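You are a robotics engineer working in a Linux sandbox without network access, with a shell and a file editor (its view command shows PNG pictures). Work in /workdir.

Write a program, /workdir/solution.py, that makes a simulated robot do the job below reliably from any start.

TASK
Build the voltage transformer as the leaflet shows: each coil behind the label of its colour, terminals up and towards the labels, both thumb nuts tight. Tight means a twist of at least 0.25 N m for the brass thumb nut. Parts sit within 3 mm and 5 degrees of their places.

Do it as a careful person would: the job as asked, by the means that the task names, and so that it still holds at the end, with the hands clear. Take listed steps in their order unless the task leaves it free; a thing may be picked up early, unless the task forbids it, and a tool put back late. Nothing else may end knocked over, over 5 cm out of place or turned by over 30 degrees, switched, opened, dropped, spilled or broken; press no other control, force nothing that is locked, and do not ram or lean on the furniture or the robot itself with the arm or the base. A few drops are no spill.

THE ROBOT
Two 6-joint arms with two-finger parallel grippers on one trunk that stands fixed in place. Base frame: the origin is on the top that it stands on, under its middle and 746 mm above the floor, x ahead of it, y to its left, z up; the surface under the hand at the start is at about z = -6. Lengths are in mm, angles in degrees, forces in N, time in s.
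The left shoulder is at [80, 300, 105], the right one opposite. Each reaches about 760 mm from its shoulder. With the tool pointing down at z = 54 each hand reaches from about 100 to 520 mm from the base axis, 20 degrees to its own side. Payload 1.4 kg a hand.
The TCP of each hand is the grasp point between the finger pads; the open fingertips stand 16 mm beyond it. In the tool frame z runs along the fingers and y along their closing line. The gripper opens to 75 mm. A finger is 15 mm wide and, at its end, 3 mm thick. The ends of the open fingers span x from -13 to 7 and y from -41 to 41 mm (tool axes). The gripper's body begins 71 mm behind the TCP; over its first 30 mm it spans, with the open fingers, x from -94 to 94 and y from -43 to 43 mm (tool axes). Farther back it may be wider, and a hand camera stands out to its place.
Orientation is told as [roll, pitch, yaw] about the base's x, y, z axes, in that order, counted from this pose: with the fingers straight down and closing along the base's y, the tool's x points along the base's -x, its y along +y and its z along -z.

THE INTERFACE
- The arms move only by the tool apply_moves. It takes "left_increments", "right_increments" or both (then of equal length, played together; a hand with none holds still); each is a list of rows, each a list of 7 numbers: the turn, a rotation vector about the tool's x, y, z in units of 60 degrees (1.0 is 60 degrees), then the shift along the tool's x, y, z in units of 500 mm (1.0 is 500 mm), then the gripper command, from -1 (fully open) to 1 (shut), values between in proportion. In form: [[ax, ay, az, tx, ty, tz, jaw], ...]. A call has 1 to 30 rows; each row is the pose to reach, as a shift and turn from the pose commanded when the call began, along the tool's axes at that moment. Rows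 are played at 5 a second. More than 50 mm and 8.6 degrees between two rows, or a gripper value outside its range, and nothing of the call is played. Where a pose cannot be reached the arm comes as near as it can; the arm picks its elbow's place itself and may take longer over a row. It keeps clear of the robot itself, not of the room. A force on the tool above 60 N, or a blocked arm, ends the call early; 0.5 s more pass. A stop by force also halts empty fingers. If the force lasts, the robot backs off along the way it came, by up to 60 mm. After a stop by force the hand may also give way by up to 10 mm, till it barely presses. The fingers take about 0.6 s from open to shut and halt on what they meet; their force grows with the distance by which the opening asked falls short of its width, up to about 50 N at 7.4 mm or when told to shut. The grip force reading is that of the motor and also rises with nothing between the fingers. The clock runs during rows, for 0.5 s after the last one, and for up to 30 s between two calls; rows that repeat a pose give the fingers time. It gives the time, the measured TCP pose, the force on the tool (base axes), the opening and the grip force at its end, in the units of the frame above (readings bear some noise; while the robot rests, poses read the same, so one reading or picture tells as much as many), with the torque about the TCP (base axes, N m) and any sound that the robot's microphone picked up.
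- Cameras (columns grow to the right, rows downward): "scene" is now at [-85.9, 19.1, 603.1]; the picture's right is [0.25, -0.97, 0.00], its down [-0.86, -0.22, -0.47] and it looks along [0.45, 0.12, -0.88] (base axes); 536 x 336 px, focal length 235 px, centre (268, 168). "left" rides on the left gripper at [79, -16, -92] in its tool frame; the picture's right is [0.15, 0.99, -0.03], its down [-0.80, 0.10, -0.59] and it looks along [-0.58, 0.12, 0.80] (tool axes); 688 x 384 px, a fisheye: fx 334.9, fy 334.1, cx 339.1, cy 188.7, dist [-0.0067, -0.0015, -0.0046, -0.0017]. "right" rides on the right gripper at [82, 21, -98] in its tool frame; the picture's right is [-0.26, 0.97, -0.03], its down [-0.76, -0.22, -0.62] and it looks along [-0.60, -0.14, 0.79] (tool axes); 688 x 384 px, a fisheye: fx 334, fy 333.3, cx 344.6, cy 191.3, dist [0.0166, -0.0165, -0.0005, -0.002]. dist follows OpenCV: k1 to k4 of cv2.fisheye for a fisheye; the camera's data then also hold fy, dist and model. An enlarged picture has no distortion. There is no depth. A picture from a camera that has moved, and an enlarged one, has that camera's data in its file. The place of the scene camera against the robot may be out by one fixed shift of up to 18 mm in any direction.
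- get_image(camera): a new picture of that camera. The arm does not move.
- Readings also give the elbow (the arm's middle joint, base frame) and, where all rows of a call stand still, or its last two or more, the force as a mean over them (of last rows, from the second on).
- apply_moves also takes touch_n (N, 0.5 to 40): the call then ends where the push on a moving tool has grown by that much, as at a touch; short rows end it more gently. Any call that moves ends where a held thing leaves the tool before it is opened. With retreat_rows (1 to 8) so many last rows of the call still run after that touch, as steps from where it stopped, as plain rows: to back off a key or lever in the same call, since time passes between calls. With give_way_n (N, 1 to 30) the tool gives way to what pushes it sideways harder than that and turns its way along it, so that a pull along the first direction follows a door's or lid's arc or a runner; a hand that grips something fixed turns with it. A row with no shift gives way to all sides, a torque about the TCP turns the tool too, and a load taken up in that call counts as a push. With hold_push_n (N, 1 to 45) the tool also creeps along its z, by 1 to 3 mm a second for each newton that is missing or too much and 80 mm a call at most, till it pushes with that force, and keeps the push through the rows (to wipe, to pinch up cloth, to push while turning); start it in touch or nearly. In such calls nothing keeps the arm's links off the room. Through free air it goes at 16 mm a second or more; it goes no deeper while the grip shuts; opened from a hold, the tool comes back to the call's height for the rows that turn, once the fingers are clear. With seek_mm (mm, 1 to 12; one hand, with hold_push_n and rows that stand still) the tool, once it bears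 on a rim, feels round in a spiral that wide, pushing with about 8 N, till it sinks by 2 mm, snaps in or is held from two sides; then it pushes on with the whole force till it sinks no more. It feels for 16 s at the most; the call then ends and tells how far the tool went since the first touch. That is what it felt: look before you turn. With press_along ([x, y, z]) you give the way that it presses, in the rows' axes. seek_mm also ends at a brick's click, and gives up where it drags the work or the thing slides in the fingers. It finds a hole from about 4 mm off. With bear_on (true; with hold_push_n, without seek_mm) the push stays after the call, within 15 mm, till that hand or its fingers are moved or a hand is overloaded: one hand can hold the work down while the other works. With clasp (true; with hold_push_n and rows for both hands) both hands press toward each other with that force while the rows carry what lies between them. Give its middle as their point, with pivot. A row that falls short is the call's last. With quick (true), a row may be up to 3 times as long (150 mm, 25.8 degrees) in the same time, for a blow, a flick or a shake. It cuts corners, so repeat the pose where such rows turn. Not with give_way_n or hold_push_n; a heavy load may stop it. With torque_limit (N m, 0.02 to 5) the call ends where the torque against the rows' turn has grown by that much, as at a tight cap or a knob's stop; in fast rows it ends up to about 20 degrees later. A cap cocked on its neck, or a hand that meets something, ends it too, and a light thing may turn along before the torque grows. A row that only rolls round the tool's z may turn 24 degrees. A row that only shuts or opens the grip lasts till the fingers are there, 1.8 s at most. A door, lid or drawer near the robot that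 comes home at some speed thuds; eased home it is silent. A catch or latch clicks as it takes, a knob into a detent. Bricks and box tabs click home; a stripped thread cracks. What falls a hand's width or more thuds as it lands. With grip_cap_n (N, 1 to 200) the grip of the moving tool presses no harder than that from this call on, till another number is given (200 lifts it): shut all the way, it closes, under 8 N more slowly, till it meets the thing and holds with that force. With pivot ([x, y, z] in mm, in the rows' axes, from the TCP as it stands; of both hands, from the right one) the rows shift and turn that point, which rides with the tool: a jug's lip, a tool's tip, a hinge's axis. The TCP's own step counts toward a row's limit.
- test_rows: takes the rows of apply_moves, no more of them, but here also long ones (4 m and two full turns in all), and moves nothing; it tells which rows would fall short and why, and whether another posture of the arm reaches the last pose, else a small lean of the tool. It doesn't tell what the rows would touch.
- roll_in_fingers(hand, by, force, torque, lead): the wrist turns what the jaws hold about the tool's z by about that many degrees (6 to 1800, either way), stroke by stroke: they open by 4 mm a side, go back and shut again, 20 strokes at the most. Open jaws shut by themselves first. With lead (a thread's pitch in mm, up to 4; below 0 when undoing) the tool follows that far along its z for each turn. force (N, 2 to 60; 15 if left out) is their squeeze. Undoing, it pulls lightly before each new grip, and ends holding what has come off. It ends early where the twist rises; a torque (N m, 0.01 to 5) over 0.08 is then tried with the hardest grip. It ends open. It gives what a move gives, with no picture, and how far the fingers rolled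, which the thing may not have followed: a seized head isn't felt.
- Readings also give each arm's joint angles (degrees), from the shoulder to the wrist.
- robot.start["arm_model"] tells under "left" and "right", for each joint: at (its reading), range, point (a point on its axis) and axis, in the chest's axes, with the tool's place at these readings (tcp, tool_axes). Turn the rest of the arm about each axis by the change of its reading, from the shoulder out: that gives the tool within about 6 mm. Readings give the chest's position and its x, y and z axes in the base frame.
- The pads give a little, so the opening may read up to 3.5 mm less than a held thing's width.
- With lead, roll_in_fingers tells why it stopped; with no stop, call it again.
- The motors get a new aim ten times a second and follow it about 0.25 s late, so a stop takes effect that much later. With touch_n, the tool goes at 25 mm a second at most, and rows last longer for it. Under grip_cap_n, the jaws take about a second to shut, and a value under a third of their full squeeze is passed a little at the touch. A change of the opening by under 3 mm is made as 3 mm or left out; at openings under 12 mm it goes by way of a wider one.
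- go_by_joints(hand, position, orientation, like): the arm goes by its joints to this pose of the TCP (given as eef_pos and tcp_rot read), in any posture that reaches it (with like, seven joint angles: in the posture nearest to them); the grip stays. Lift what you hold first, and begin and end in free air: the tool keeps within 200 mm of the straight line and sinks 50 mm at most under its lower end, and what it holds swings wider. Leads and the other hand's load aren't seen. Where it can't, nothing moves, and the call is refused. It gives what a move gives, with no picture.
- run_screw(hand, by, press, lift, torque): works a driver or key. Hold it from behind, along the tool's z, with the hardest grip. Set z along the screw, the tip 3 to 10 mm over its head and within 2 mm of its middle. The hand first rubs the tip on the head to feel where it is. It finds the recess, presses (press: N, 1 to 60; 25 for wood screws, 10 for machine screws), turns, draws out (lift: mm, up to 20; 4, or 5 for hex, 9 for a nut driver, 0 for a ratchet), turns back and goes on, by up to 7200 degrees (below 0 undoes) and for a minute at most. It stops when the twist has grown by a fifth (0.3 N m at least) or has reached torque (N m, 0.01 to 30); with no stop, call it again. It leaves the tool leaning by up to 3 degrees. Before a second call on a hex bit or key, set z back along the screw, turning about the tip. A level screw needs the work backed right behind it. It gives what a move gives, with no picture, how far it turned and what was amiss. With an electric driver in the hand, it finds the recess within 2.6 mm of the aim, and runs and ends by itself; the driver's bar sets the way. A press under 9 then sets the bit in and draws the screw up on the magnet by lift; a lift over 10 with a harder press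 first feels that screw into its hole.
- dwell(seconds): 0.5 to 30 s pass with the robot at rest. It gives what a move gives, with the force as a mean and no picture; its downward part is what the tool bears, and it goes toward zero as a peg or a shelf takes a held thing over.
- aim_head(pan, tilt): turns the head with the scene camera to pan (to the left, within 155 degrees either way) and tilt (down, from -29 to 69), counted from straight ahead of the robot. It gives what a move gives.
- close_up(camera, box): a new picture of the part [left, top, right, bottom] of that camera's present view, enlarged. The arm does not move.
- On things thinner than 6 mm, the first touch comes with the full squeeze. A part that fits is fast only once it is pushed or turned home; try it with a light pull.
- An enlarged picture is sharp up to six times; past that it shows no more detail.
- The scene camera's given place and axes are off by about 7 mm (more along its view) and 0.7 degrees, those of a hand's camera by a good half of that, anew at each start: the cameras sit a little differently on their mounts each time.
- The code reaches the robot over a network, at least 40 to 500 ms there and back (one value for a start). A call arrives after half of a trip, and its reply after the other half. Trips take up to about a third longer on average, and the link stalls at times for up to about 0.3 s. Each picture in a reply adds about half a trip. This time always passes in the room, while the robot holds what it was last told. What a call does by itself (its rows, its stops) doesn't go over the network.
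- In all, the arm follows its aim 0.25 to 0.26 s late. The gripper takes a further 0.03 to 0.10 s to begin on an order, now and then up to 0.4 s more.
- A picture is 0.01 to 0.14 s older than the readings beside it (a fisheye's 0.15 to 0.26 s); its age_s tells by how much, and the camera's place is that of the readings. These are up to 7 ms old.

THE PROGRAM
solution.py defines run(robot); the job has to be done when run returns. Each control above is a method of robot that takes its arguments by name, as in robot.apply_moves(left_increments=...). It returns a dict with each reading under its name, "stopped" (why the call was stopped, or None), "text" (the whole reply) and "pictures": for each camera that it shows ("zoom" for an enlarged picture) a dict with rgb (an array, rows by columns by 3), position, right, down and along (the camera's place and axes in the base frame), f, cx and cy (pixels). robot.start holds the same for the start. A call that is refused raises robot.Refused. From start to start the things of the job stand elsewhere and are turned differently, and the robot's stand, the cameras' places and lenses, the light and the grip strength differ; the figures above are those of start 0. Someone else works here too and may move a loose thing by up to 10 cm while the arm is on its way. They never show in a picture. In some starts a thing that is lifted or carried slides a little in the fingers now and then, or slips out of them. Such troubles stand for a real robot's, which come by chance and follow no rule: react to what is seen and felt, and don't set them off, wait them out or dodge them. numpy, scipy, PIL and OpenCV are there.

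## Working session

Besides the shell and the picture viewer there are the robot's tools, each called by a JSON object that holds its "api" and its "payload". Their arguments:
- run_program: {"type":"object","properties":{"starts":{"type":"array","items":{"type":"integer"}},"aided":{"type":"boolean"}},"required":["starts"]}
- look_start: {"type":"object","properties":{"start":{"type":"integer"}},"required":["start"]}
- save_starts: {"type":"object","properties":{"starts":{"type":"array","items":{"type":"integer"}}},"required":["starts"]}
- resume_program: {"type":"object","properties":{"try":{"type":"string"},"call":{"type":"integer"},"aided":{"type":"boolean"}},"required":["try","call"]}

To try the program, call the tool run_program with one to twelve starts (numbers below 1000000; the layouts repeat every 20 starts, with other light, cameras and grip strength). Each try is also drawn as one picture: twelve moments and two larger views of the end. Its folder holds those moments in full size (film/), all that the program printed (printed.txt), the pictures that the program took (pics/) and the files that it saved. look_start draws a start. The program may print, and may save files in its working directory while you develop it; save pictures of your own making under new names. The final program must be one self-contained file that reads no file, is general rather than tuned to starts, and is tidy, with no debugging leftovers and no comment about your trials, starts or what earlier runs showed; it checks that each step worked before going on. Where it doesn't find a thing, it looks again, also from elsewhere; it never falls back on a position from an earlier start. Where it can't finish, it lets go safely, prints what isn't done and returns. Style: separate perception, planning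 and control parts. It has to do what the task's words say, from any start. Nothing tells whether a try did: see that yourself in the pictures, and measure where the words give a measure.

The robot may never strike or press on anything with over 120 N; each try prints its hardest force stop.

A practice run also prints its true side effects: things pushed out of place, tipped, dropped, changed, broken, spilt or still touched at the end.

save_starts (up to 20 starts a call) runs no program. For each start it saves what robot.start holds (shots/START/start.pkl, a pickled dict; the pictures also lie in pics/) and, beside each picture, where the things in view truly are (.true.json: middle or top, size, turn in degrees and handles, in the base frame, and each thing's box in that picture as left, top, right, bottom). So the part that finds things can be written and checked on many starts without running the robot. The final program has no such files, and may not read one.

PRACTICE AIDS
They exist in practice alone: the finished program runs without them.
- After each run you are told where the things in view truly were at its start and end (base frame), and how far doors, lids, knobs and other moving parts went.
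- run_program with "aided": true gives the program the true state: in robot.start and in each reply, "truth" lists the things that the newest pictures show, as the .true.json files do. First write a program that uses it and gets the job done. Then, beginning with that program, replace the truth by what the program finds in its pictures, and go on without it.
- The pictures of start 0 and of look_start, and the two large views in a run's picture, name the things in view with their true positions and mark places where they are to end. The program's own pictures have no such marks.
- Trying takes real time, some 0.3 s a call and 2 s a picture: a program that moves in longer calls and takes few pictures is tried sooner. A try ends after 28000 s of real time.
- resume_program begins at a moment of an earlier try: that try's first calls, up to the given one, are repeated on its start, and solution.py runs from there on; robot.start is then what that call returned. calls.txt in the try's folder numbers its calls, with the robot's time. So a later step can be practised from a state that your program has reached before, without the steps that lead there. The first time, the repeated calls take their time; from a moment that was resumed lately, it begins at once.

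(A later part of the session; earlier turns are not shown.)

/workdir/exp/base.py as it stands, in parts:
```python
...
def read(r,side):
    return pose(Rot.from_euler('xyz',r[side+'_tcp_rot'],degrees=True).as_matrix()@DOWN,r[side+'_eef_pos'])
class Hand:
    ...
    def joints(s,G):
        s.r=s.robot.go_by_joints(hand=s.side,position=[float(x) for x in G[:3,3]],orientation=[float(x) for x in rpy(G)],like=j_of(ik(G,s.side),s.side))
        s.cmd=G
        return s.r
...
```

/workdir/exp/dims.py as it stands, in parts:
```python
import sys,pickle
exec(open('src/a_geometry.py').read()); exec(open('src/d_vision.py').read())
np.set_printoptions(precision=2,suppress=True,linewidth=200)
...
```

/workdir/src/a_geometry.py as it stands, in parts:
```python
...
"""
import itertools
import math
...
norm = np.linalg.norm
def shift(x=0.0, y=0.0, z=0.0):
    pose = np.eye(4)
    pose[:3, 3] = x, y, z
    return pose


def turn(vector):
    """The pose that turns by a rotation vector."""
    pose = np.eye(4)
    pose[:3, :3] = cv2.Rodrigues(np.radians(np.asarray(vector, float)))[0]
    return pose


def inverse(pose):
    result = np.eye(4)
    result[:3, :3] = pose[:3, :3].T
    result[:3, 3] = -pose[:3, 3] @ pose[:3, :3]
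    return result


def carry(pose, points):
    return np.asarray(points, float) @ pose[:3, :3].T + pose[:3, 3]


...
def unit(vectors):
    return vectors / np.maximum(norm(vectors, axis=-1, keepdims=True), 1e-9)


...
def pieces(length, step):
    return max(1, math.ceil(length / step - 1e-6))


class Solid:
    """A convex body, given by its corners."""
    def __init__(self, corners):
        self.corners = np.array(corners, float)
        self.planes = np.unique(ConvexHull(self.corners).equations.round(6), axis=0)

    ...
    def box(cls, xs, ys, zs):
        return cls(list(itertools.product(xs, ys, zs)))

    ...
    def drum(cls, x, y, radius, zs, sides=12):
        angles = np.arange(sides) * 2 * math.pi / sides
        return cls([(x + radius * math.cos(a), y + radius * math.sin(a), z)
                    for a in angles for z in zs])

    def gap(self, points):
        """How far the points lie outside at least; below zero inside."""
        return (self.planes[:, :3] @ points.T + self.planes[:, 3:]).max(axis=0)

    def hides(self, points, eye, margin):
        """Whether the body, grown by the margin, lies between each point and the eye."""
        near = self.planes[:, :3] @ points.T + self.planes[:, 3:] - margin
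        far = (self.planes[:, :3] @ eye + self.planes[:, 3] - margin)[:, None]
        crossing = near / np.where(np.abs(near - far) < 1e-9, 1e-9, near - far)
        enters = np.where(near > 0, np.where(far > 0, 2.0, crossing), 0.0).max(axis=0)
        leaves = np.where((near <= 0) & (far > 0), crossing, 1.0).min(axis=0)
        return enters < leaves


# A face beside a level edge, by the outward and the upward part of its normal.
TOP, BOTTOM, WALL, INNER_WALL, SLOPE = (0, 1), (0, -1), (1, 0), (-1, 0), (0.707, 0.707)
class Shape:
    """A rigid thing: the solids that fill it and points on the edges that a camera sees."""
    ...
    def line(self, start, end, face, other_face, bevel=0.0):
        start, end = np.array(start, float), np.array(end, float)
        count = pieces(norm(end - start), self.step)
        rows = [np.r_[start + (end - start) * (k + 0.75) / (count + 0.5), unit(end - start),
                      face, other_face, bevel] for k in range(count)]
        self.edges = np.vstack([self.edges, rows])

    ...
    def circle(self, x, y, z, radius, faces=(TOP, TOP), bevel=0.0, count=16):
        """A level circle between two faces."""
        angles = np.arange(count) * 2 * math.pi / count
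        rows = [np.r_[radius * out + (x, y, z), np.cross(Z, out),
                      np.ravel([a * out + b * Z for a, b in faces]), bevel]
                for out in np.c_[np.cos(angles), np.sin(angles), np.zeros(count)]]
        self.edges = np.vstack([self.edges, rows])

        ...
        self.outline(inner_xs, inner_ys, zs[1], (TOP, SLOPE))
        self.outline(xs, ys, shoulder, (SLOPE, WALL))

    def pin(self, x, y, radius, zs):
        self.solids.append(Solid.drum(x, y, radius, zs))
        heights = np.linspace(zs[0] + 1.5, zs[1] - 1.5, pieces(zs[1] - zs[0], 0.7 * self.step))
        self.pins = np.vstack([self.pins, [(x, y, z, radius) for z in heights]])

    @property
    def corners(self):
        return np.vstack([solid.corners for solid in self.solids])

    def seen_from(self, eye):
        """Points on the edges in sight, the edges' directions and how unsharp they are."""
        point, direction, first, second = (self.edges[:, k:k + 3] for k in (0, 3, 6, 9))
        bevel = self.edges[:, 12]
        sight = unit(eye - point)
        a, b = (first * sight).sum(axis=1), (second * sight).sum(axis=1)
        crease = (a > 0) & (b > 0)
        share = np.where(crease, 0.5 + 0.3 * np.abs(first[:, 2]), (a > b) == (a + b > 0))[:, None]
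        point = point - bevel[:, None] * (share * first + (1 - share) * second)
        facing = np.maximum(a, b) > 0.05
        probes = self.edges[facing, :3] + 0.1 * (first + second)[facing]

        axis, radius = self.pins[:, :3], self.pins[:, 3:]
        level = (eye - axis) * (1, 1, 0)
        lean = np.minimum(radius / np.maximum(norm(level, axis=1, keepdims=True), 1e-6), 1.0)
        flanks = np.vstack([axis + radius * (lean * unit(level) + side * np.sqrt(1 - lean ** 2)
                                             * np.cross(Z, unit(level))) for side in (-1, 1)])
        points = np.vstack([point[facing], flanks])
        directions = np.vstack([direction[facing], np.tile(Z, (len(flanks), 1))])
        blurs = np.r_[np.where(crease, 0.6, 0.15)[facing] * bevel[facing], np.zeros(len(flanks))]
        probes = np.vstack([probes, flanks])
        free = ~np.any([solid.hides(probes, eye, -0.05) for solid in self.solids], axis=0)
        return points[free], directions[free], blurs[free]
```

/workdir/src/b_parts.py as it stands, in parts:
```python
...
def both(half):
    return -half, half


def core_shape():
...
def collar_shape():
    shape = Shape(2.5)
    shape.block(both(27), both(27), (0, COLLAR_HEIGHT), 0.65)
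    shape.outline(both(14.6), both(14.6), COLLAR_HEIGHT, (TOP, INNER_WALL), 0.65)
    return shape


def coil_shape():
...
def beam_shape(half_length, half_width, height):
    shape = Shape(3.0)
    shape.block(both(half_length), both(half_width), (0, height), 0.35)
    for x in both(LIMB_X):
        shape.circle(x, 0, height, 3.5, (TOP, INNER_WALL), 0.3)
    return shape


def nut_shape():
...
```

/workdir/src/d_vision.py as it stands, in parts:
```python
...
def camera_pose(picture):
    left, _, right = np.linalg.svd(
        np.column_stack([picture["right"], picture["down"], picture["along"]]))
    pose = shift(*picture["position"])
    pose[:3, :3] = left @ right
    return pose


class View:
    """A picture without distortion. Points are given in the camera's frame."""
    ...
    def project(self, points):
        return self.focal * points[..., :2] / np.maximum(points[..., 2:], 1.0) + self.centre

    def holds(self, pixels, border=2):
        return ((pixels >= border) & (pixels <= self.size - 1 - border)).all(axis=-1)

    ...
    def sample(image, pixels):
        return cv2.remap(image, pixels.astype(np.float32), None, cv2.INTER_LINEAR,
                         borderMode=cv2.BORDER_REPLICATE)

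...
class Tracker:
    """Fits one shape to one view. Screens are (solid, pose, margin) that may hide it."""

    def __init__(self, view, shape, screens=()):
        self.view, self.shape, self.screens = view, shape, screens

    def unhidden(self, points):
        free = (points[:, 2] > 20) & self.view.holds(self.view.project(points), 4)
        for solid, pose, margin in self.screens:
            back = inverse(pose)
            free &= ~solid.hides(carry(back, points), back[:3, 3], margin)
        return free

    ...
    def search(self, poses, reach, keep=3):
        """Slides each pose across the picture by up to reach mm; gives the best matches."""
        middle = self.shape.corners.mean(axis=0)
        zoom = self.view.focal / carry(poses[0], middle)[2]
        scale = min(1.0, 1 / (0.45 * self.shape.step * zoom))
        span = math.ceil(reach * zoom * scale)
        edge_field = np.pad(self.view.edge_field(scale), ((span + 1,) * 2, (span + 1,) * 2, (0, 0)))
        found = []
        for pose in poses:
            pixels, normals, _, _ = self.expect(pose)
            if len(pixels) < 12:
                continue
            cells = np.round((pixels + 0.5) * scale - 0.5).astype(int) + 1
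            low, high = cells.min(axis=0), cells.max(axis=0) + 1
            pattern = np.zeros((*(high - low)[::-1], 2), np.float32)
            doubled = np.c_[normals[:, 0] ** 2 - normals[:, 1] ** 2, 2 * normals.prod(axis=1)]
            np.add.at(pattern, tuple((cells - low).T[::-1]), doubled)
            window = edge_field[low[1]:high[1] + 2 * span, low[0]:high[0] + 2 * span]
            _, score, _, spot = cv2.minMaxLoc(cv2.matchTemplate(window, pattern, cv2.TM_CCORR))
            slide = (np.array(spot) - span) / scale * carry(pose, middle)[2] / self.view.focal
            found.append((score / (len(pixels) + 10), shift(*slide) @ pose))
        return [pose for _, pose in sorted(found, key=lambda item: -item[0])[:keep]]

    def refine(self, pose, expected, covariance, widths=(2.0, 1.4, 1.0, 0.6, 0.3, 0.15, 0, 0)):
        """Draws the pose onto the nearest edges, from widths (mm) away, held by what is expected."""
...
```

View /tmp/m2.png

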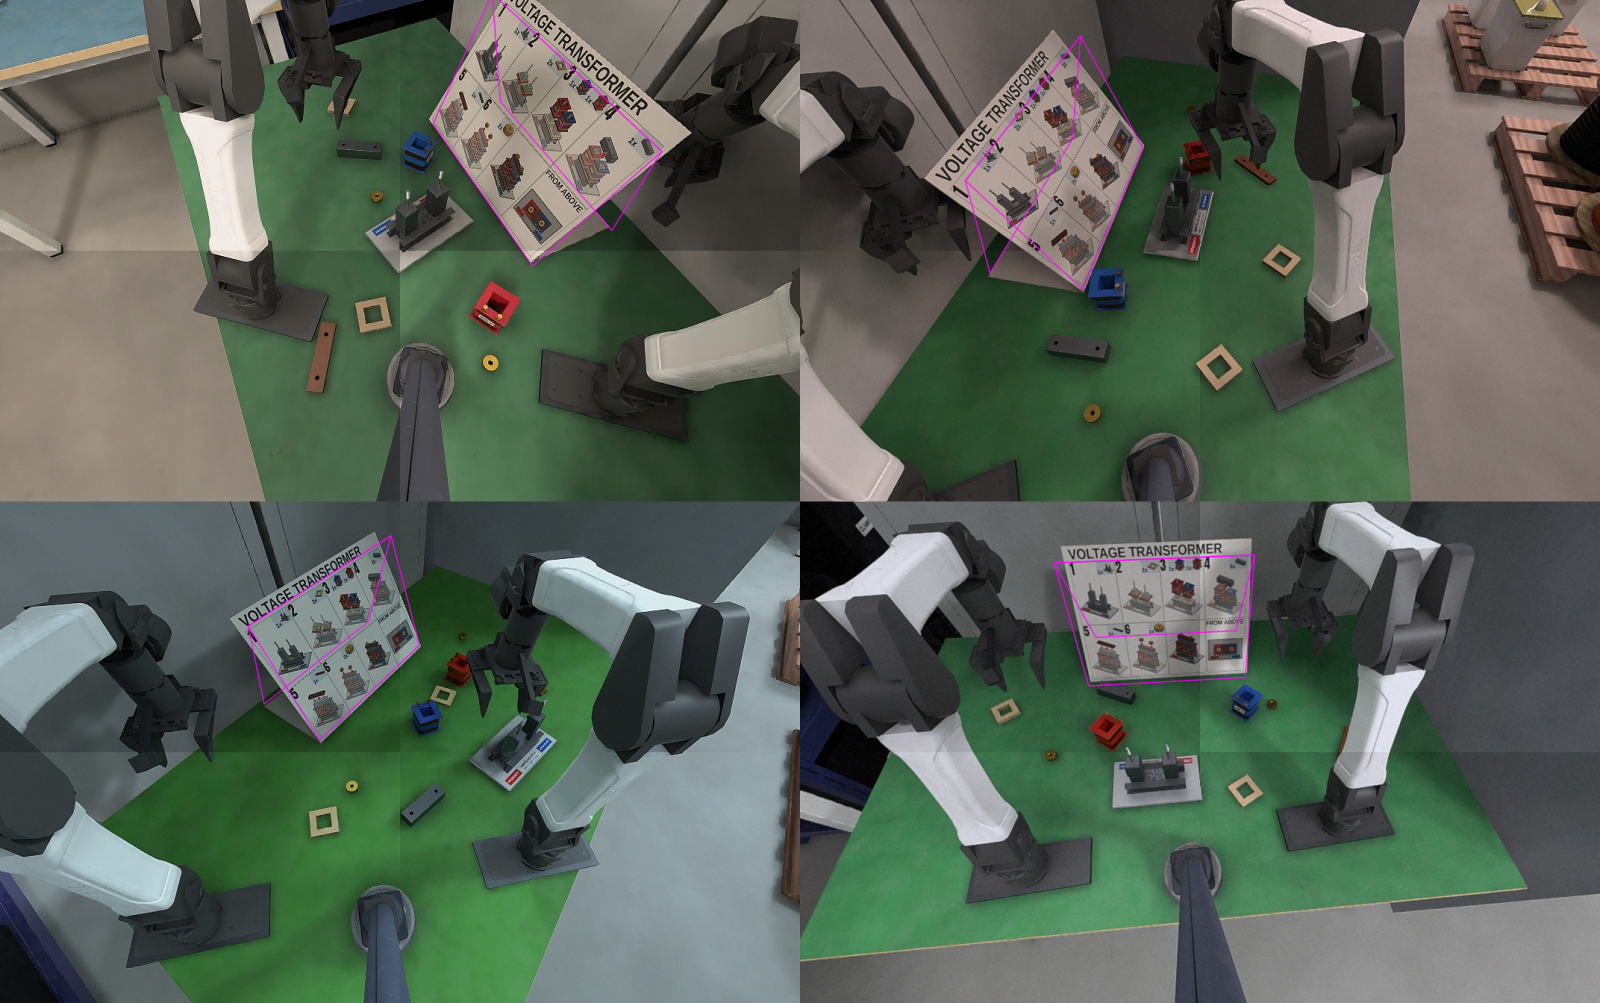

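```bash
cd /workdir; python3 - <<'E'
s=open('src/a_geometry.py').read()
a=s.index('    def gap(');b=s.index('    def hides(')
s=s[:a]+'''    def moved(self, pose):
        return Solid(carry(pose, self.corners))

    def ribs(self, step):
        """Points along all edges."""
        touching = np.abs(self.planes[:, :3] @ self.corners.T + self.planes[:, 3:]) < 1e-2
        shared = touching.T.astype(int) @ touching.astype(int)
        ends = [(self.corners[i], self.corners[j]) for i, j in np.argwhere(np.triu(shared, 1) > 1)]
        return np.vstack([self.corners]
                         + [np.linspace(a, b, pieces(norm(b - a), step) + 1)[1:-1] for a, b in ends])

'''+s[b:]
s=s.replace('''# A face beside''','''class Body:
    """Solids that move together, made ready for distance checks."""

    def __init__(self, solids, step=5.0):
        self.solids = solids
        self.points = np.vstack([solid.ribs(step) for solid in solids])
        self.planes = np.vstack([solid.planes for solid in solids])
        self.firsts = np.cumsum([0] + [len(solid.planes) for solid in solids[:-1]])
        self.low, self.high = self.points.min(axis=0), self.points.max(axis=0)
        self.middle = (self.low + self.high) / 2
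        self.radius = norm(self.points - self.middle, axis=1).max()

    def gap_to_points(self, points, far):
        points = points[((points > self.low - far) & (points < self.high + far)).all(axis=1)]
        if not len(points):
            return far
        heights = self.planes[:, :3] @ points.T + self.planes[:, 3:]
        return min(far, np.maximum.reduceat(heights, self.firsts).min())

    def gap(self, pose, other, other_pose, far):
        """A lower bound of the distance between two bodies, cut off at far."""
        relative = inverse(pose) @ other_pose
        if norm(carry(relative, other.middle) - self.middle) > self.radius + other.radius + far:
            return far
        return min(self.gap_to_points(carry(relative, other.points), far),
                   other.gap_to_points(carry(inverse(relative), self.points), far))


# A face beside''')
s=s.replace('''    @property
    def corners(self):
        return np.vstack([solid.corners for solid in self.solids])
''','''    def joined(self, other, pose):
        """This shape with another one standing upright on it at the pose."""
        shape = Shape(self.step)
        shape.solids = self.solids + [solid.moved(pose) for solid in other.solids]
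        turned = [other.edges[:, k:k + 3] @ pose[:3, :3].T for k in (3, 6, 9)]
        moved = np.hstack([carry(pose, other.edges[:, :3]), *turned, other.edges[:, 12:]])
        shape.edges = np.vstack([self.edges, moved])
        shape.pins = np.vstack([self.pins, np.c_[carry(pose, other.pins[:, :3]), other.pins[:, 3]]])
        return shape

    @functools.cached_property
    def body(self):
        return Body(self.solids)
''').replace("import itertools","import functools\nimport itertools").replace(".round(6), axis=0)",".round(5), axis=0)")
open('src/a_geometry.py','w').write(s)
s=open('src/d_vision.py').read()
s=s.replace("self.shape.corners.mean(axis=0)","self.shape.edges[:, :3].mean(axis=0)")
s=s.replace("Screens are (solid, pose, margin)","Screens are (body, pose, margin)").replace('''        for solid, pose, margin in self.screens:
            back = inverse(pose)
            free &= ~solid.hides(carry(back, points), back[:3, 3], margin)
''','''        rays = unit(points)
        for body, pose, margin in self.screens:
            near = free & (norm(np.cross(rays, carry(pose, body.middle)), axis=1)
                           < body.radius + 2 * margin)
            if near.any():
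                back = inverse(pose)
                local = carry(back, points[near])
                free[near] = ~np.any([solid.hides(local, back[:3, 3], margin)
                                      for solid in body.solids], axis=0)
''')
open('src/d_vision.py','w').write(s)
E
cat > src/c_arm.py <<'E'

# ======================================================================================
# The robot's build. Joint angles are counted alike for both arms: base, shoulder, elbow, wrist
# pitch, wrist swing and roll, all zero with the upper arm upright and the tool pointing down.
# ======================================================================================

SIDES = {"left": 1, "right": -1}
DOWN = turn(180 * Y)
UPPER_ARM, FOREARM, WRIST_DROP = 264.0, (245.0, 0.0, 60.0), 74.0
TOOL_OFFSET = np.array([44.0, 0.0, 166.3])
JOINT_LOW = np.array([-148.0, -88.0, -68.0, -178.0, -80.0, -118.0])
JOINT_HIGH = np.array([148.0, 118.0, 85.0, -2.0, 80.0, 118.0])
FULL_OPENING = 75.0
PAD = np.array([(7, 10), (4.5, 16.3), (-6, 16.3), (-18.3, 2.7), (-29.5, -14), (7, -14)])  # x, z


def arm_root(side):
    return np.array([60.0, 300.0 * SIDES[side], 105.0])


def read_joints(reading, side):
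    base, shoulder, _, elbow, pitch, swing, roll = reading[side + "_joint angles"]
    sign = SIDES[side]
    return np.array([-sign * base, shoulder, elbow - 90, pitch - 90, sign * (swing - 90), sign * roll])


def read_tool(reading, side):
    pose = shift(*reading[side + "_eef_pos"])
    pose[:3, :3] = Rotation.from_euler("xyz", reading[side + "_tcp_rot"], degrees=True).as_matrix()
    return pose @ DOWN


def link_poses(joints):
    """The poses of upper arm, forearm, wrist and tool, from the arm's root."""
    upper = turn(joints[0] * Z) @ shift(20) @ turn(joints[1] * Y)
    fore = upper @ shift(z=UPPER_ARM) @ turn(joints[2] * Y)
    wrist = fore @ shift(*FOREARM) @ turn(joints[3] * Y) @ shift(z=-WRIST_DROP)
    tool = wrist @ turn(joints[4] * X) @ turn(joints[5] * Z) @ DOWN @ shift(*TOOL_OFFSET)
    return np.array([upper, fore, wrist, tool])


def solve_joints(tools):
    """The joint angles for tool poses given from the arm's root, whatever their limits."""
    wrist = tools[..., :3, 3] - tools[..., :3, :3] @ TOOL_OFFSET
    base = np.arctan2(wrist[..., 1], wrist[..., 0])
    cos, sin = np.cos(base)[..., None], np.sin(base)[..., None]
    axes = tools[..., :3, :3] * (-1, 1, -1)
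    ahead = cos * axes[..., 0, :] + sin * axes[..., 1, :]
    aside = cos * axes[..., 1, :] - sin * axes[..., 0, :]
    lean = np.arctan2(ahead[..., 2], axes[..., 2, 2])
    swing = -np.arcsin(np.clip(aside[..., 2], -1, 1))
    roll = np.arctan2(aside[..., 0], aside[..., 1])
    out = np.hypot(wrist[..., 0], wrist[..., 1]) - 20 + WRIST_DROP * np.sin(lean)
    up = wrist[..., 2] + WRIST_DROP * np.cos(lean)
    fore = norm(FOREARM)
    bend = np.arccos(np.clip((out ** 2 + up ** 2 - UPPER_ARM ** 2 - fore ** 2)
                             / (2 * UPPER_ARM * fore), -1, 1))
    shoulder = np.arctan2(out, up) - np.arctan2(fore * np.sin(bend), UPPER_ARM + fore * np.cos(bend))
    elbow = bend - math.atan2(FOREARM[0], FOREARM[2])
    return np.degrees(np.stack([base, shoulder, elbow, lean - shoulder - elbow, swing, roll], axis=-1))


def joint_room(joints):
    """How far the joints are from the nearest limit."""
    return np.minimum(joints - JOINT_LOW, JOINT_HIGH - joints).min(axis=-1)


LINK_BODIES = [
    Body([Solid.box(both(36), both(40), (-36, UPPER_ARM + 36))], 20),
    Body([Solid.box((-36, 60), both(40), (-36, 92)), Solid.box((0, 278), both(33), (28, 92))], 20),
    Body([Solid.box((-32, 45), both(35), (-32, WRIST_DROP + 32))], 15),
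]
ARM_FOOT = Body([Solid.box(both(38), both(102), (-115, -85)), Solid.drum(0, 0, 50, (-85, 20))], 20)
MAST = Body([Solid.drum(0, 0, 62, (-10, 22)), Solid.box(both(26), both(26), (0, 60)),
             Solid([(x + lean, y, z) for x in both(18) for y in both(18)
                    for lean, z in ((0, 0), (-105, 540))])], 20)


@functools.lru_cache(maxsize=None)
def finger_body(opening):
    """Both fingers, in the tool's frame."""
    slices = [PAD, [(7, -14), (-29.5, -14), (-56, -45), (7, -45)],
              [(7, -45), (-56, -45), (-94, -60), (-94, -71), (7, -71)]]
    return Body([Solid([(x, side * (opening / 2 + back * np.interp(z, (-60, -14, 17), (25, 6.3, 2.8))), z)
                        for x, z in outline for back in (0, 1)])
                 for side in (-1, 1) for outline in slices], 6)


def palm_body(mount):
    """The gripper behind the fingers and the camera at its mount, in the tool's frame."""
    camera = Solid.box(both(13), both(13), (-26, 2)).moved(mount)
    ends = [carry(mount, (0, 0, -18)), np.array([-20, 0, -125])]
    bracket = Solid([end + corner for end in ends for corner in itertools.product(*[both(6)] * 3)])
    return Body([Solid.box((-94, 7), both(56), (-97, -71)), Solid.drum(-44, 0, 32, (-170, -97), 8),
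                 Solid.box((-95, -70), both(20), (-128, -97)), camera, bracket], 8)


def fingertip_shape():
    """The outline of the open fingers as the hand's own camera sees it."""
    shape = Shape(1.2)
    outline = [(-39.1, 0, -28), (-18.3, 0, 2.7), (-6, 0, 16.6), (4.5, 0.3, 16.6), (4.5, 2.8, 16.6),
               (7, 6.3, -13.6), (7, 8.8, -20)]
    for side in (-1, 1):
        points = [(x, side * (FULL_OPENING / 2 + y), z) for x, y, z in outline]
        for start, end in zip(points, points[1:]):
            shape.line(start, end, X, X)
    return shape

E
python3 - <<'E'
s=open('/workdir/src/a_geometry.py').read()
s=s.replace('''        free = ~np.any([solid.hides(probes, eye, -0.05) for solid in self.solids], axis=0)
''','''        free = np.ones(len(points), bool)
        for solid in self.solids:
            free[free] = ~solid.hides(probes[free], eye, -0.05)
''')
open('/workdir/src/a_geometry.py','w').write(s)
E
cat > exp/lib.py <<'E'
import sys,pickle,glob,time,os
for f in sorted(glob.glob('/workdir/src/*.py')): exec(compile(open(f).read(),f,'exec'))
np.set_printoptions(precision=2,suppress=True,linewidth=200)
def dots(img,px,col=(255,0,255),r=14):
    for u,v in px:
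        if abs(u)<5000 and abs(v)<5000: cv2.circle(img,(int(u*16),int(v*16)),r,col,-1,cv2.LINE_AA,4)
    return img
def tile(ims,cols,fn,size=None):
    h=max(i.shape[0] for i in ims);w=max(i.shape[1] for i in ims)
    W=np.zeros((h*((len(ims)+cols-1)//cols),w*cols,3),np.uint8)
    for k,i in enumerate(ims): W[k//cols*h:k//cols*h+i.shape[0],k%cols*w:k%cols*w+i.shape[1]]=i
    if size: W=cv2.resize(W,None,fx=size/W.shape[1],fy=size/W.shape[1],interpolation=cv2.INTER_AREA)
    cv2.imwrite(fn,W[...,::-1])
def true_pose(t): return shift(*t['centre'][:2],t['foot_top_z'][0])@turn(Z*t['yaw'])
E
cat > /tmp/g.py <<'E'
exec(open('exp/lib.py').read())
st=pickle.load(open('shots/11/start.pkl','rb'))
mount=inverse(read_tool(st,'left'))@camera_pose(st['pictures']['left'])
def bodies(r,side,mount):
    L=shift(*arm_root(side))@link_poses(read_joints(r,side))
    return list(zip(LINK_BODIES,L))+[(finger_body(round(r[side+'_grip_width'])),L[3]),(palm_body(mount),L[3]),(ARM_FOOT,shift(*arm_root(side)))]
def hull(im,v,bs):
    for b,T in bs:
        for s in b.solids:
            c=carry(inverse(v.told_pose)@T,s.ribs(10));c=c[c[:,2]>20]
            if len(c)>2: cv2.polylines(im,[cv2.convexHull(v.project(c).astype(np.int32))],True,(255,0,255),1,cv2.LINE_AA)
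    return im
ims=[]
for e in pickle.load(open('runs/005_start11/log.pkl','rb')):
    if e['name']=='hand': ims.append(hull(e['Z']['rgb'].copy(),View(e['Z']),bodies(e['r'],'left',mount)))
for s in (11,2,14):
    st=pickle.load(open(f'shots/{s}/start.pkl','rb'));P=st['pictures']['scene']
    ims.append(hull(P['rgb'].copy(),View(P),sum((bodies(st,x,inverse(read_tool(st,x))@camera_pose(st['pictures'][x])) for x in SIDES),[(MAST,np.eye(4))])))
tile(ims,3,'/tmp/m.png')
q=np.array([20,10,5,-30,20,70.]);print(solve_joints(link_poses(q)[3]))
probe={'transformer core':[(75,40,10),(-75,40,10),(80,0,10),(-80,0,10)],'pressboard collar':[(21,0,9),(-21,0,9),(0,21,9),(0,-21,9)],'red coil':[(21,0,52),(-21,0,52),(0,21,52)],'blue coil':[(21,0,52),(-21,0,52),(0,21,52)],'iron yoke':[(0,0,26),(15,0,26),(-15,0,26)],'clamp bar':[(0,0,9),(15,0,9),(-15,0,9)],'brass thumb nut':[(8,0,13),(-8,0,13),(0,8,13),(0,-8,13)]}
SH={'transformer core':core_shape(),'pressboard collar':collar_shape(),'red coil':coil_shape(),'blue coil':coil_shape(),'iron yoke':beam_shape(49,14,26),'clamp bar':beam_shape(56,13,9),'brass thumb nut':nut_shape()}
out={}
for S in (6,31,7,0,5,9,10,12,16):
    d=pickle.load(open(f'runs/008_start{S}/log.pkl','rb'))
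    for P in d['tiles'][2]:
        v=View(P)
        for t in d['start']['truth']:
            if t['name'] not in SH: continue
            T0=inverse(v.told_pose)@true_pose(t)
            if not v.holds(v.project(T0[:3,3]),15): continue
            tr=Tracker(v,SH[t['name']]);c=tr.search([T0],25)
            f=tr.refine(c[0],T0,np.diag([1,1,1,15,15,15.])**2)
            if f.support>.6:
                out.setdefault(t['name'],[]).append(np.median(v.sample(v.rgb,v.project(carry(f.pose,probe[t['name']]))[None])[0],axis=0))
                out.setdefault('table',[]).append(np.median(v.sample(v.rgb,v.project(carry(f.pose,[(70,70,0),(-70,70,0),(70,-70,0),(-70,-70,0),(0,70,0)]))[None])[0],axis=0))
for k,c in out.items():
    c=np.array(c);l=np.log(c+8);f=np.c_[l[:,0]-l[:,1],l[:,2]-l[:,1],c.max(1)]
    print(k,len(c),*np.percentile(f,[0,10,50,90,100],axis=0).T)
E
python3 /tmp/g.py
```

```text
[ 20.  10.   5. -30.  20.  70.]
red coil 6 [0.87 0.88 1.22 1.36 1.37] [-0.35 -0.26 -0.1   0.1   0.1 ] [ 86.2  116.35 158.99 188.5  189.  ]
table 58 [-0.67 -0.62 -0.45 -0.32 -0.09] [-0.66 -0.59 -0.34 -0.23 -0.11] [ 43.5   72.32  99.31 124.11 170.  ]
pressboard collar 13 [-0.02 -0.02  0.07  0.17  0.19] [-0.34 -0.3  -0.24 -0.18 -0.17] [129.28 145.72 173.79 215.14 239.11]
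iron yoke 8 [-0.15 -0.11 -0.05  0.03  0.03] [-0.03 -0.02  0.02  0.07  0.08] [ 57.93  58.13  63.72  98.65 110.11]
blue coil 6 [-0.67 -0.64 -0.59 -0.57 -0.56] [0.5  0.52 0.59 0.69 0.7 ] [112.38 112.63 132.18 178.32 193.63]
brass thumb nut 13 [-0.03  0.02  0.13  0.25  0.26] [-0.93 -0.88 -0.79 -0.65 -0.57] [ 41.33  55.99 110.24 197.4  230.07]
transformer core 7 [-0.16 -0.11 -0.03  0.05  0.06] [-0.05 -0.04 -0.02  0.04  0.06] [ 63.34  70.43 145.98 171.81 173.67]
clamp bar 5 [0.24 0.27 0.33 0.49 0.54] [-0.58 -0.48 -0.23 -0.17 -0.15] [ 52.97  65.02  90.29 131.32 137.19]
```

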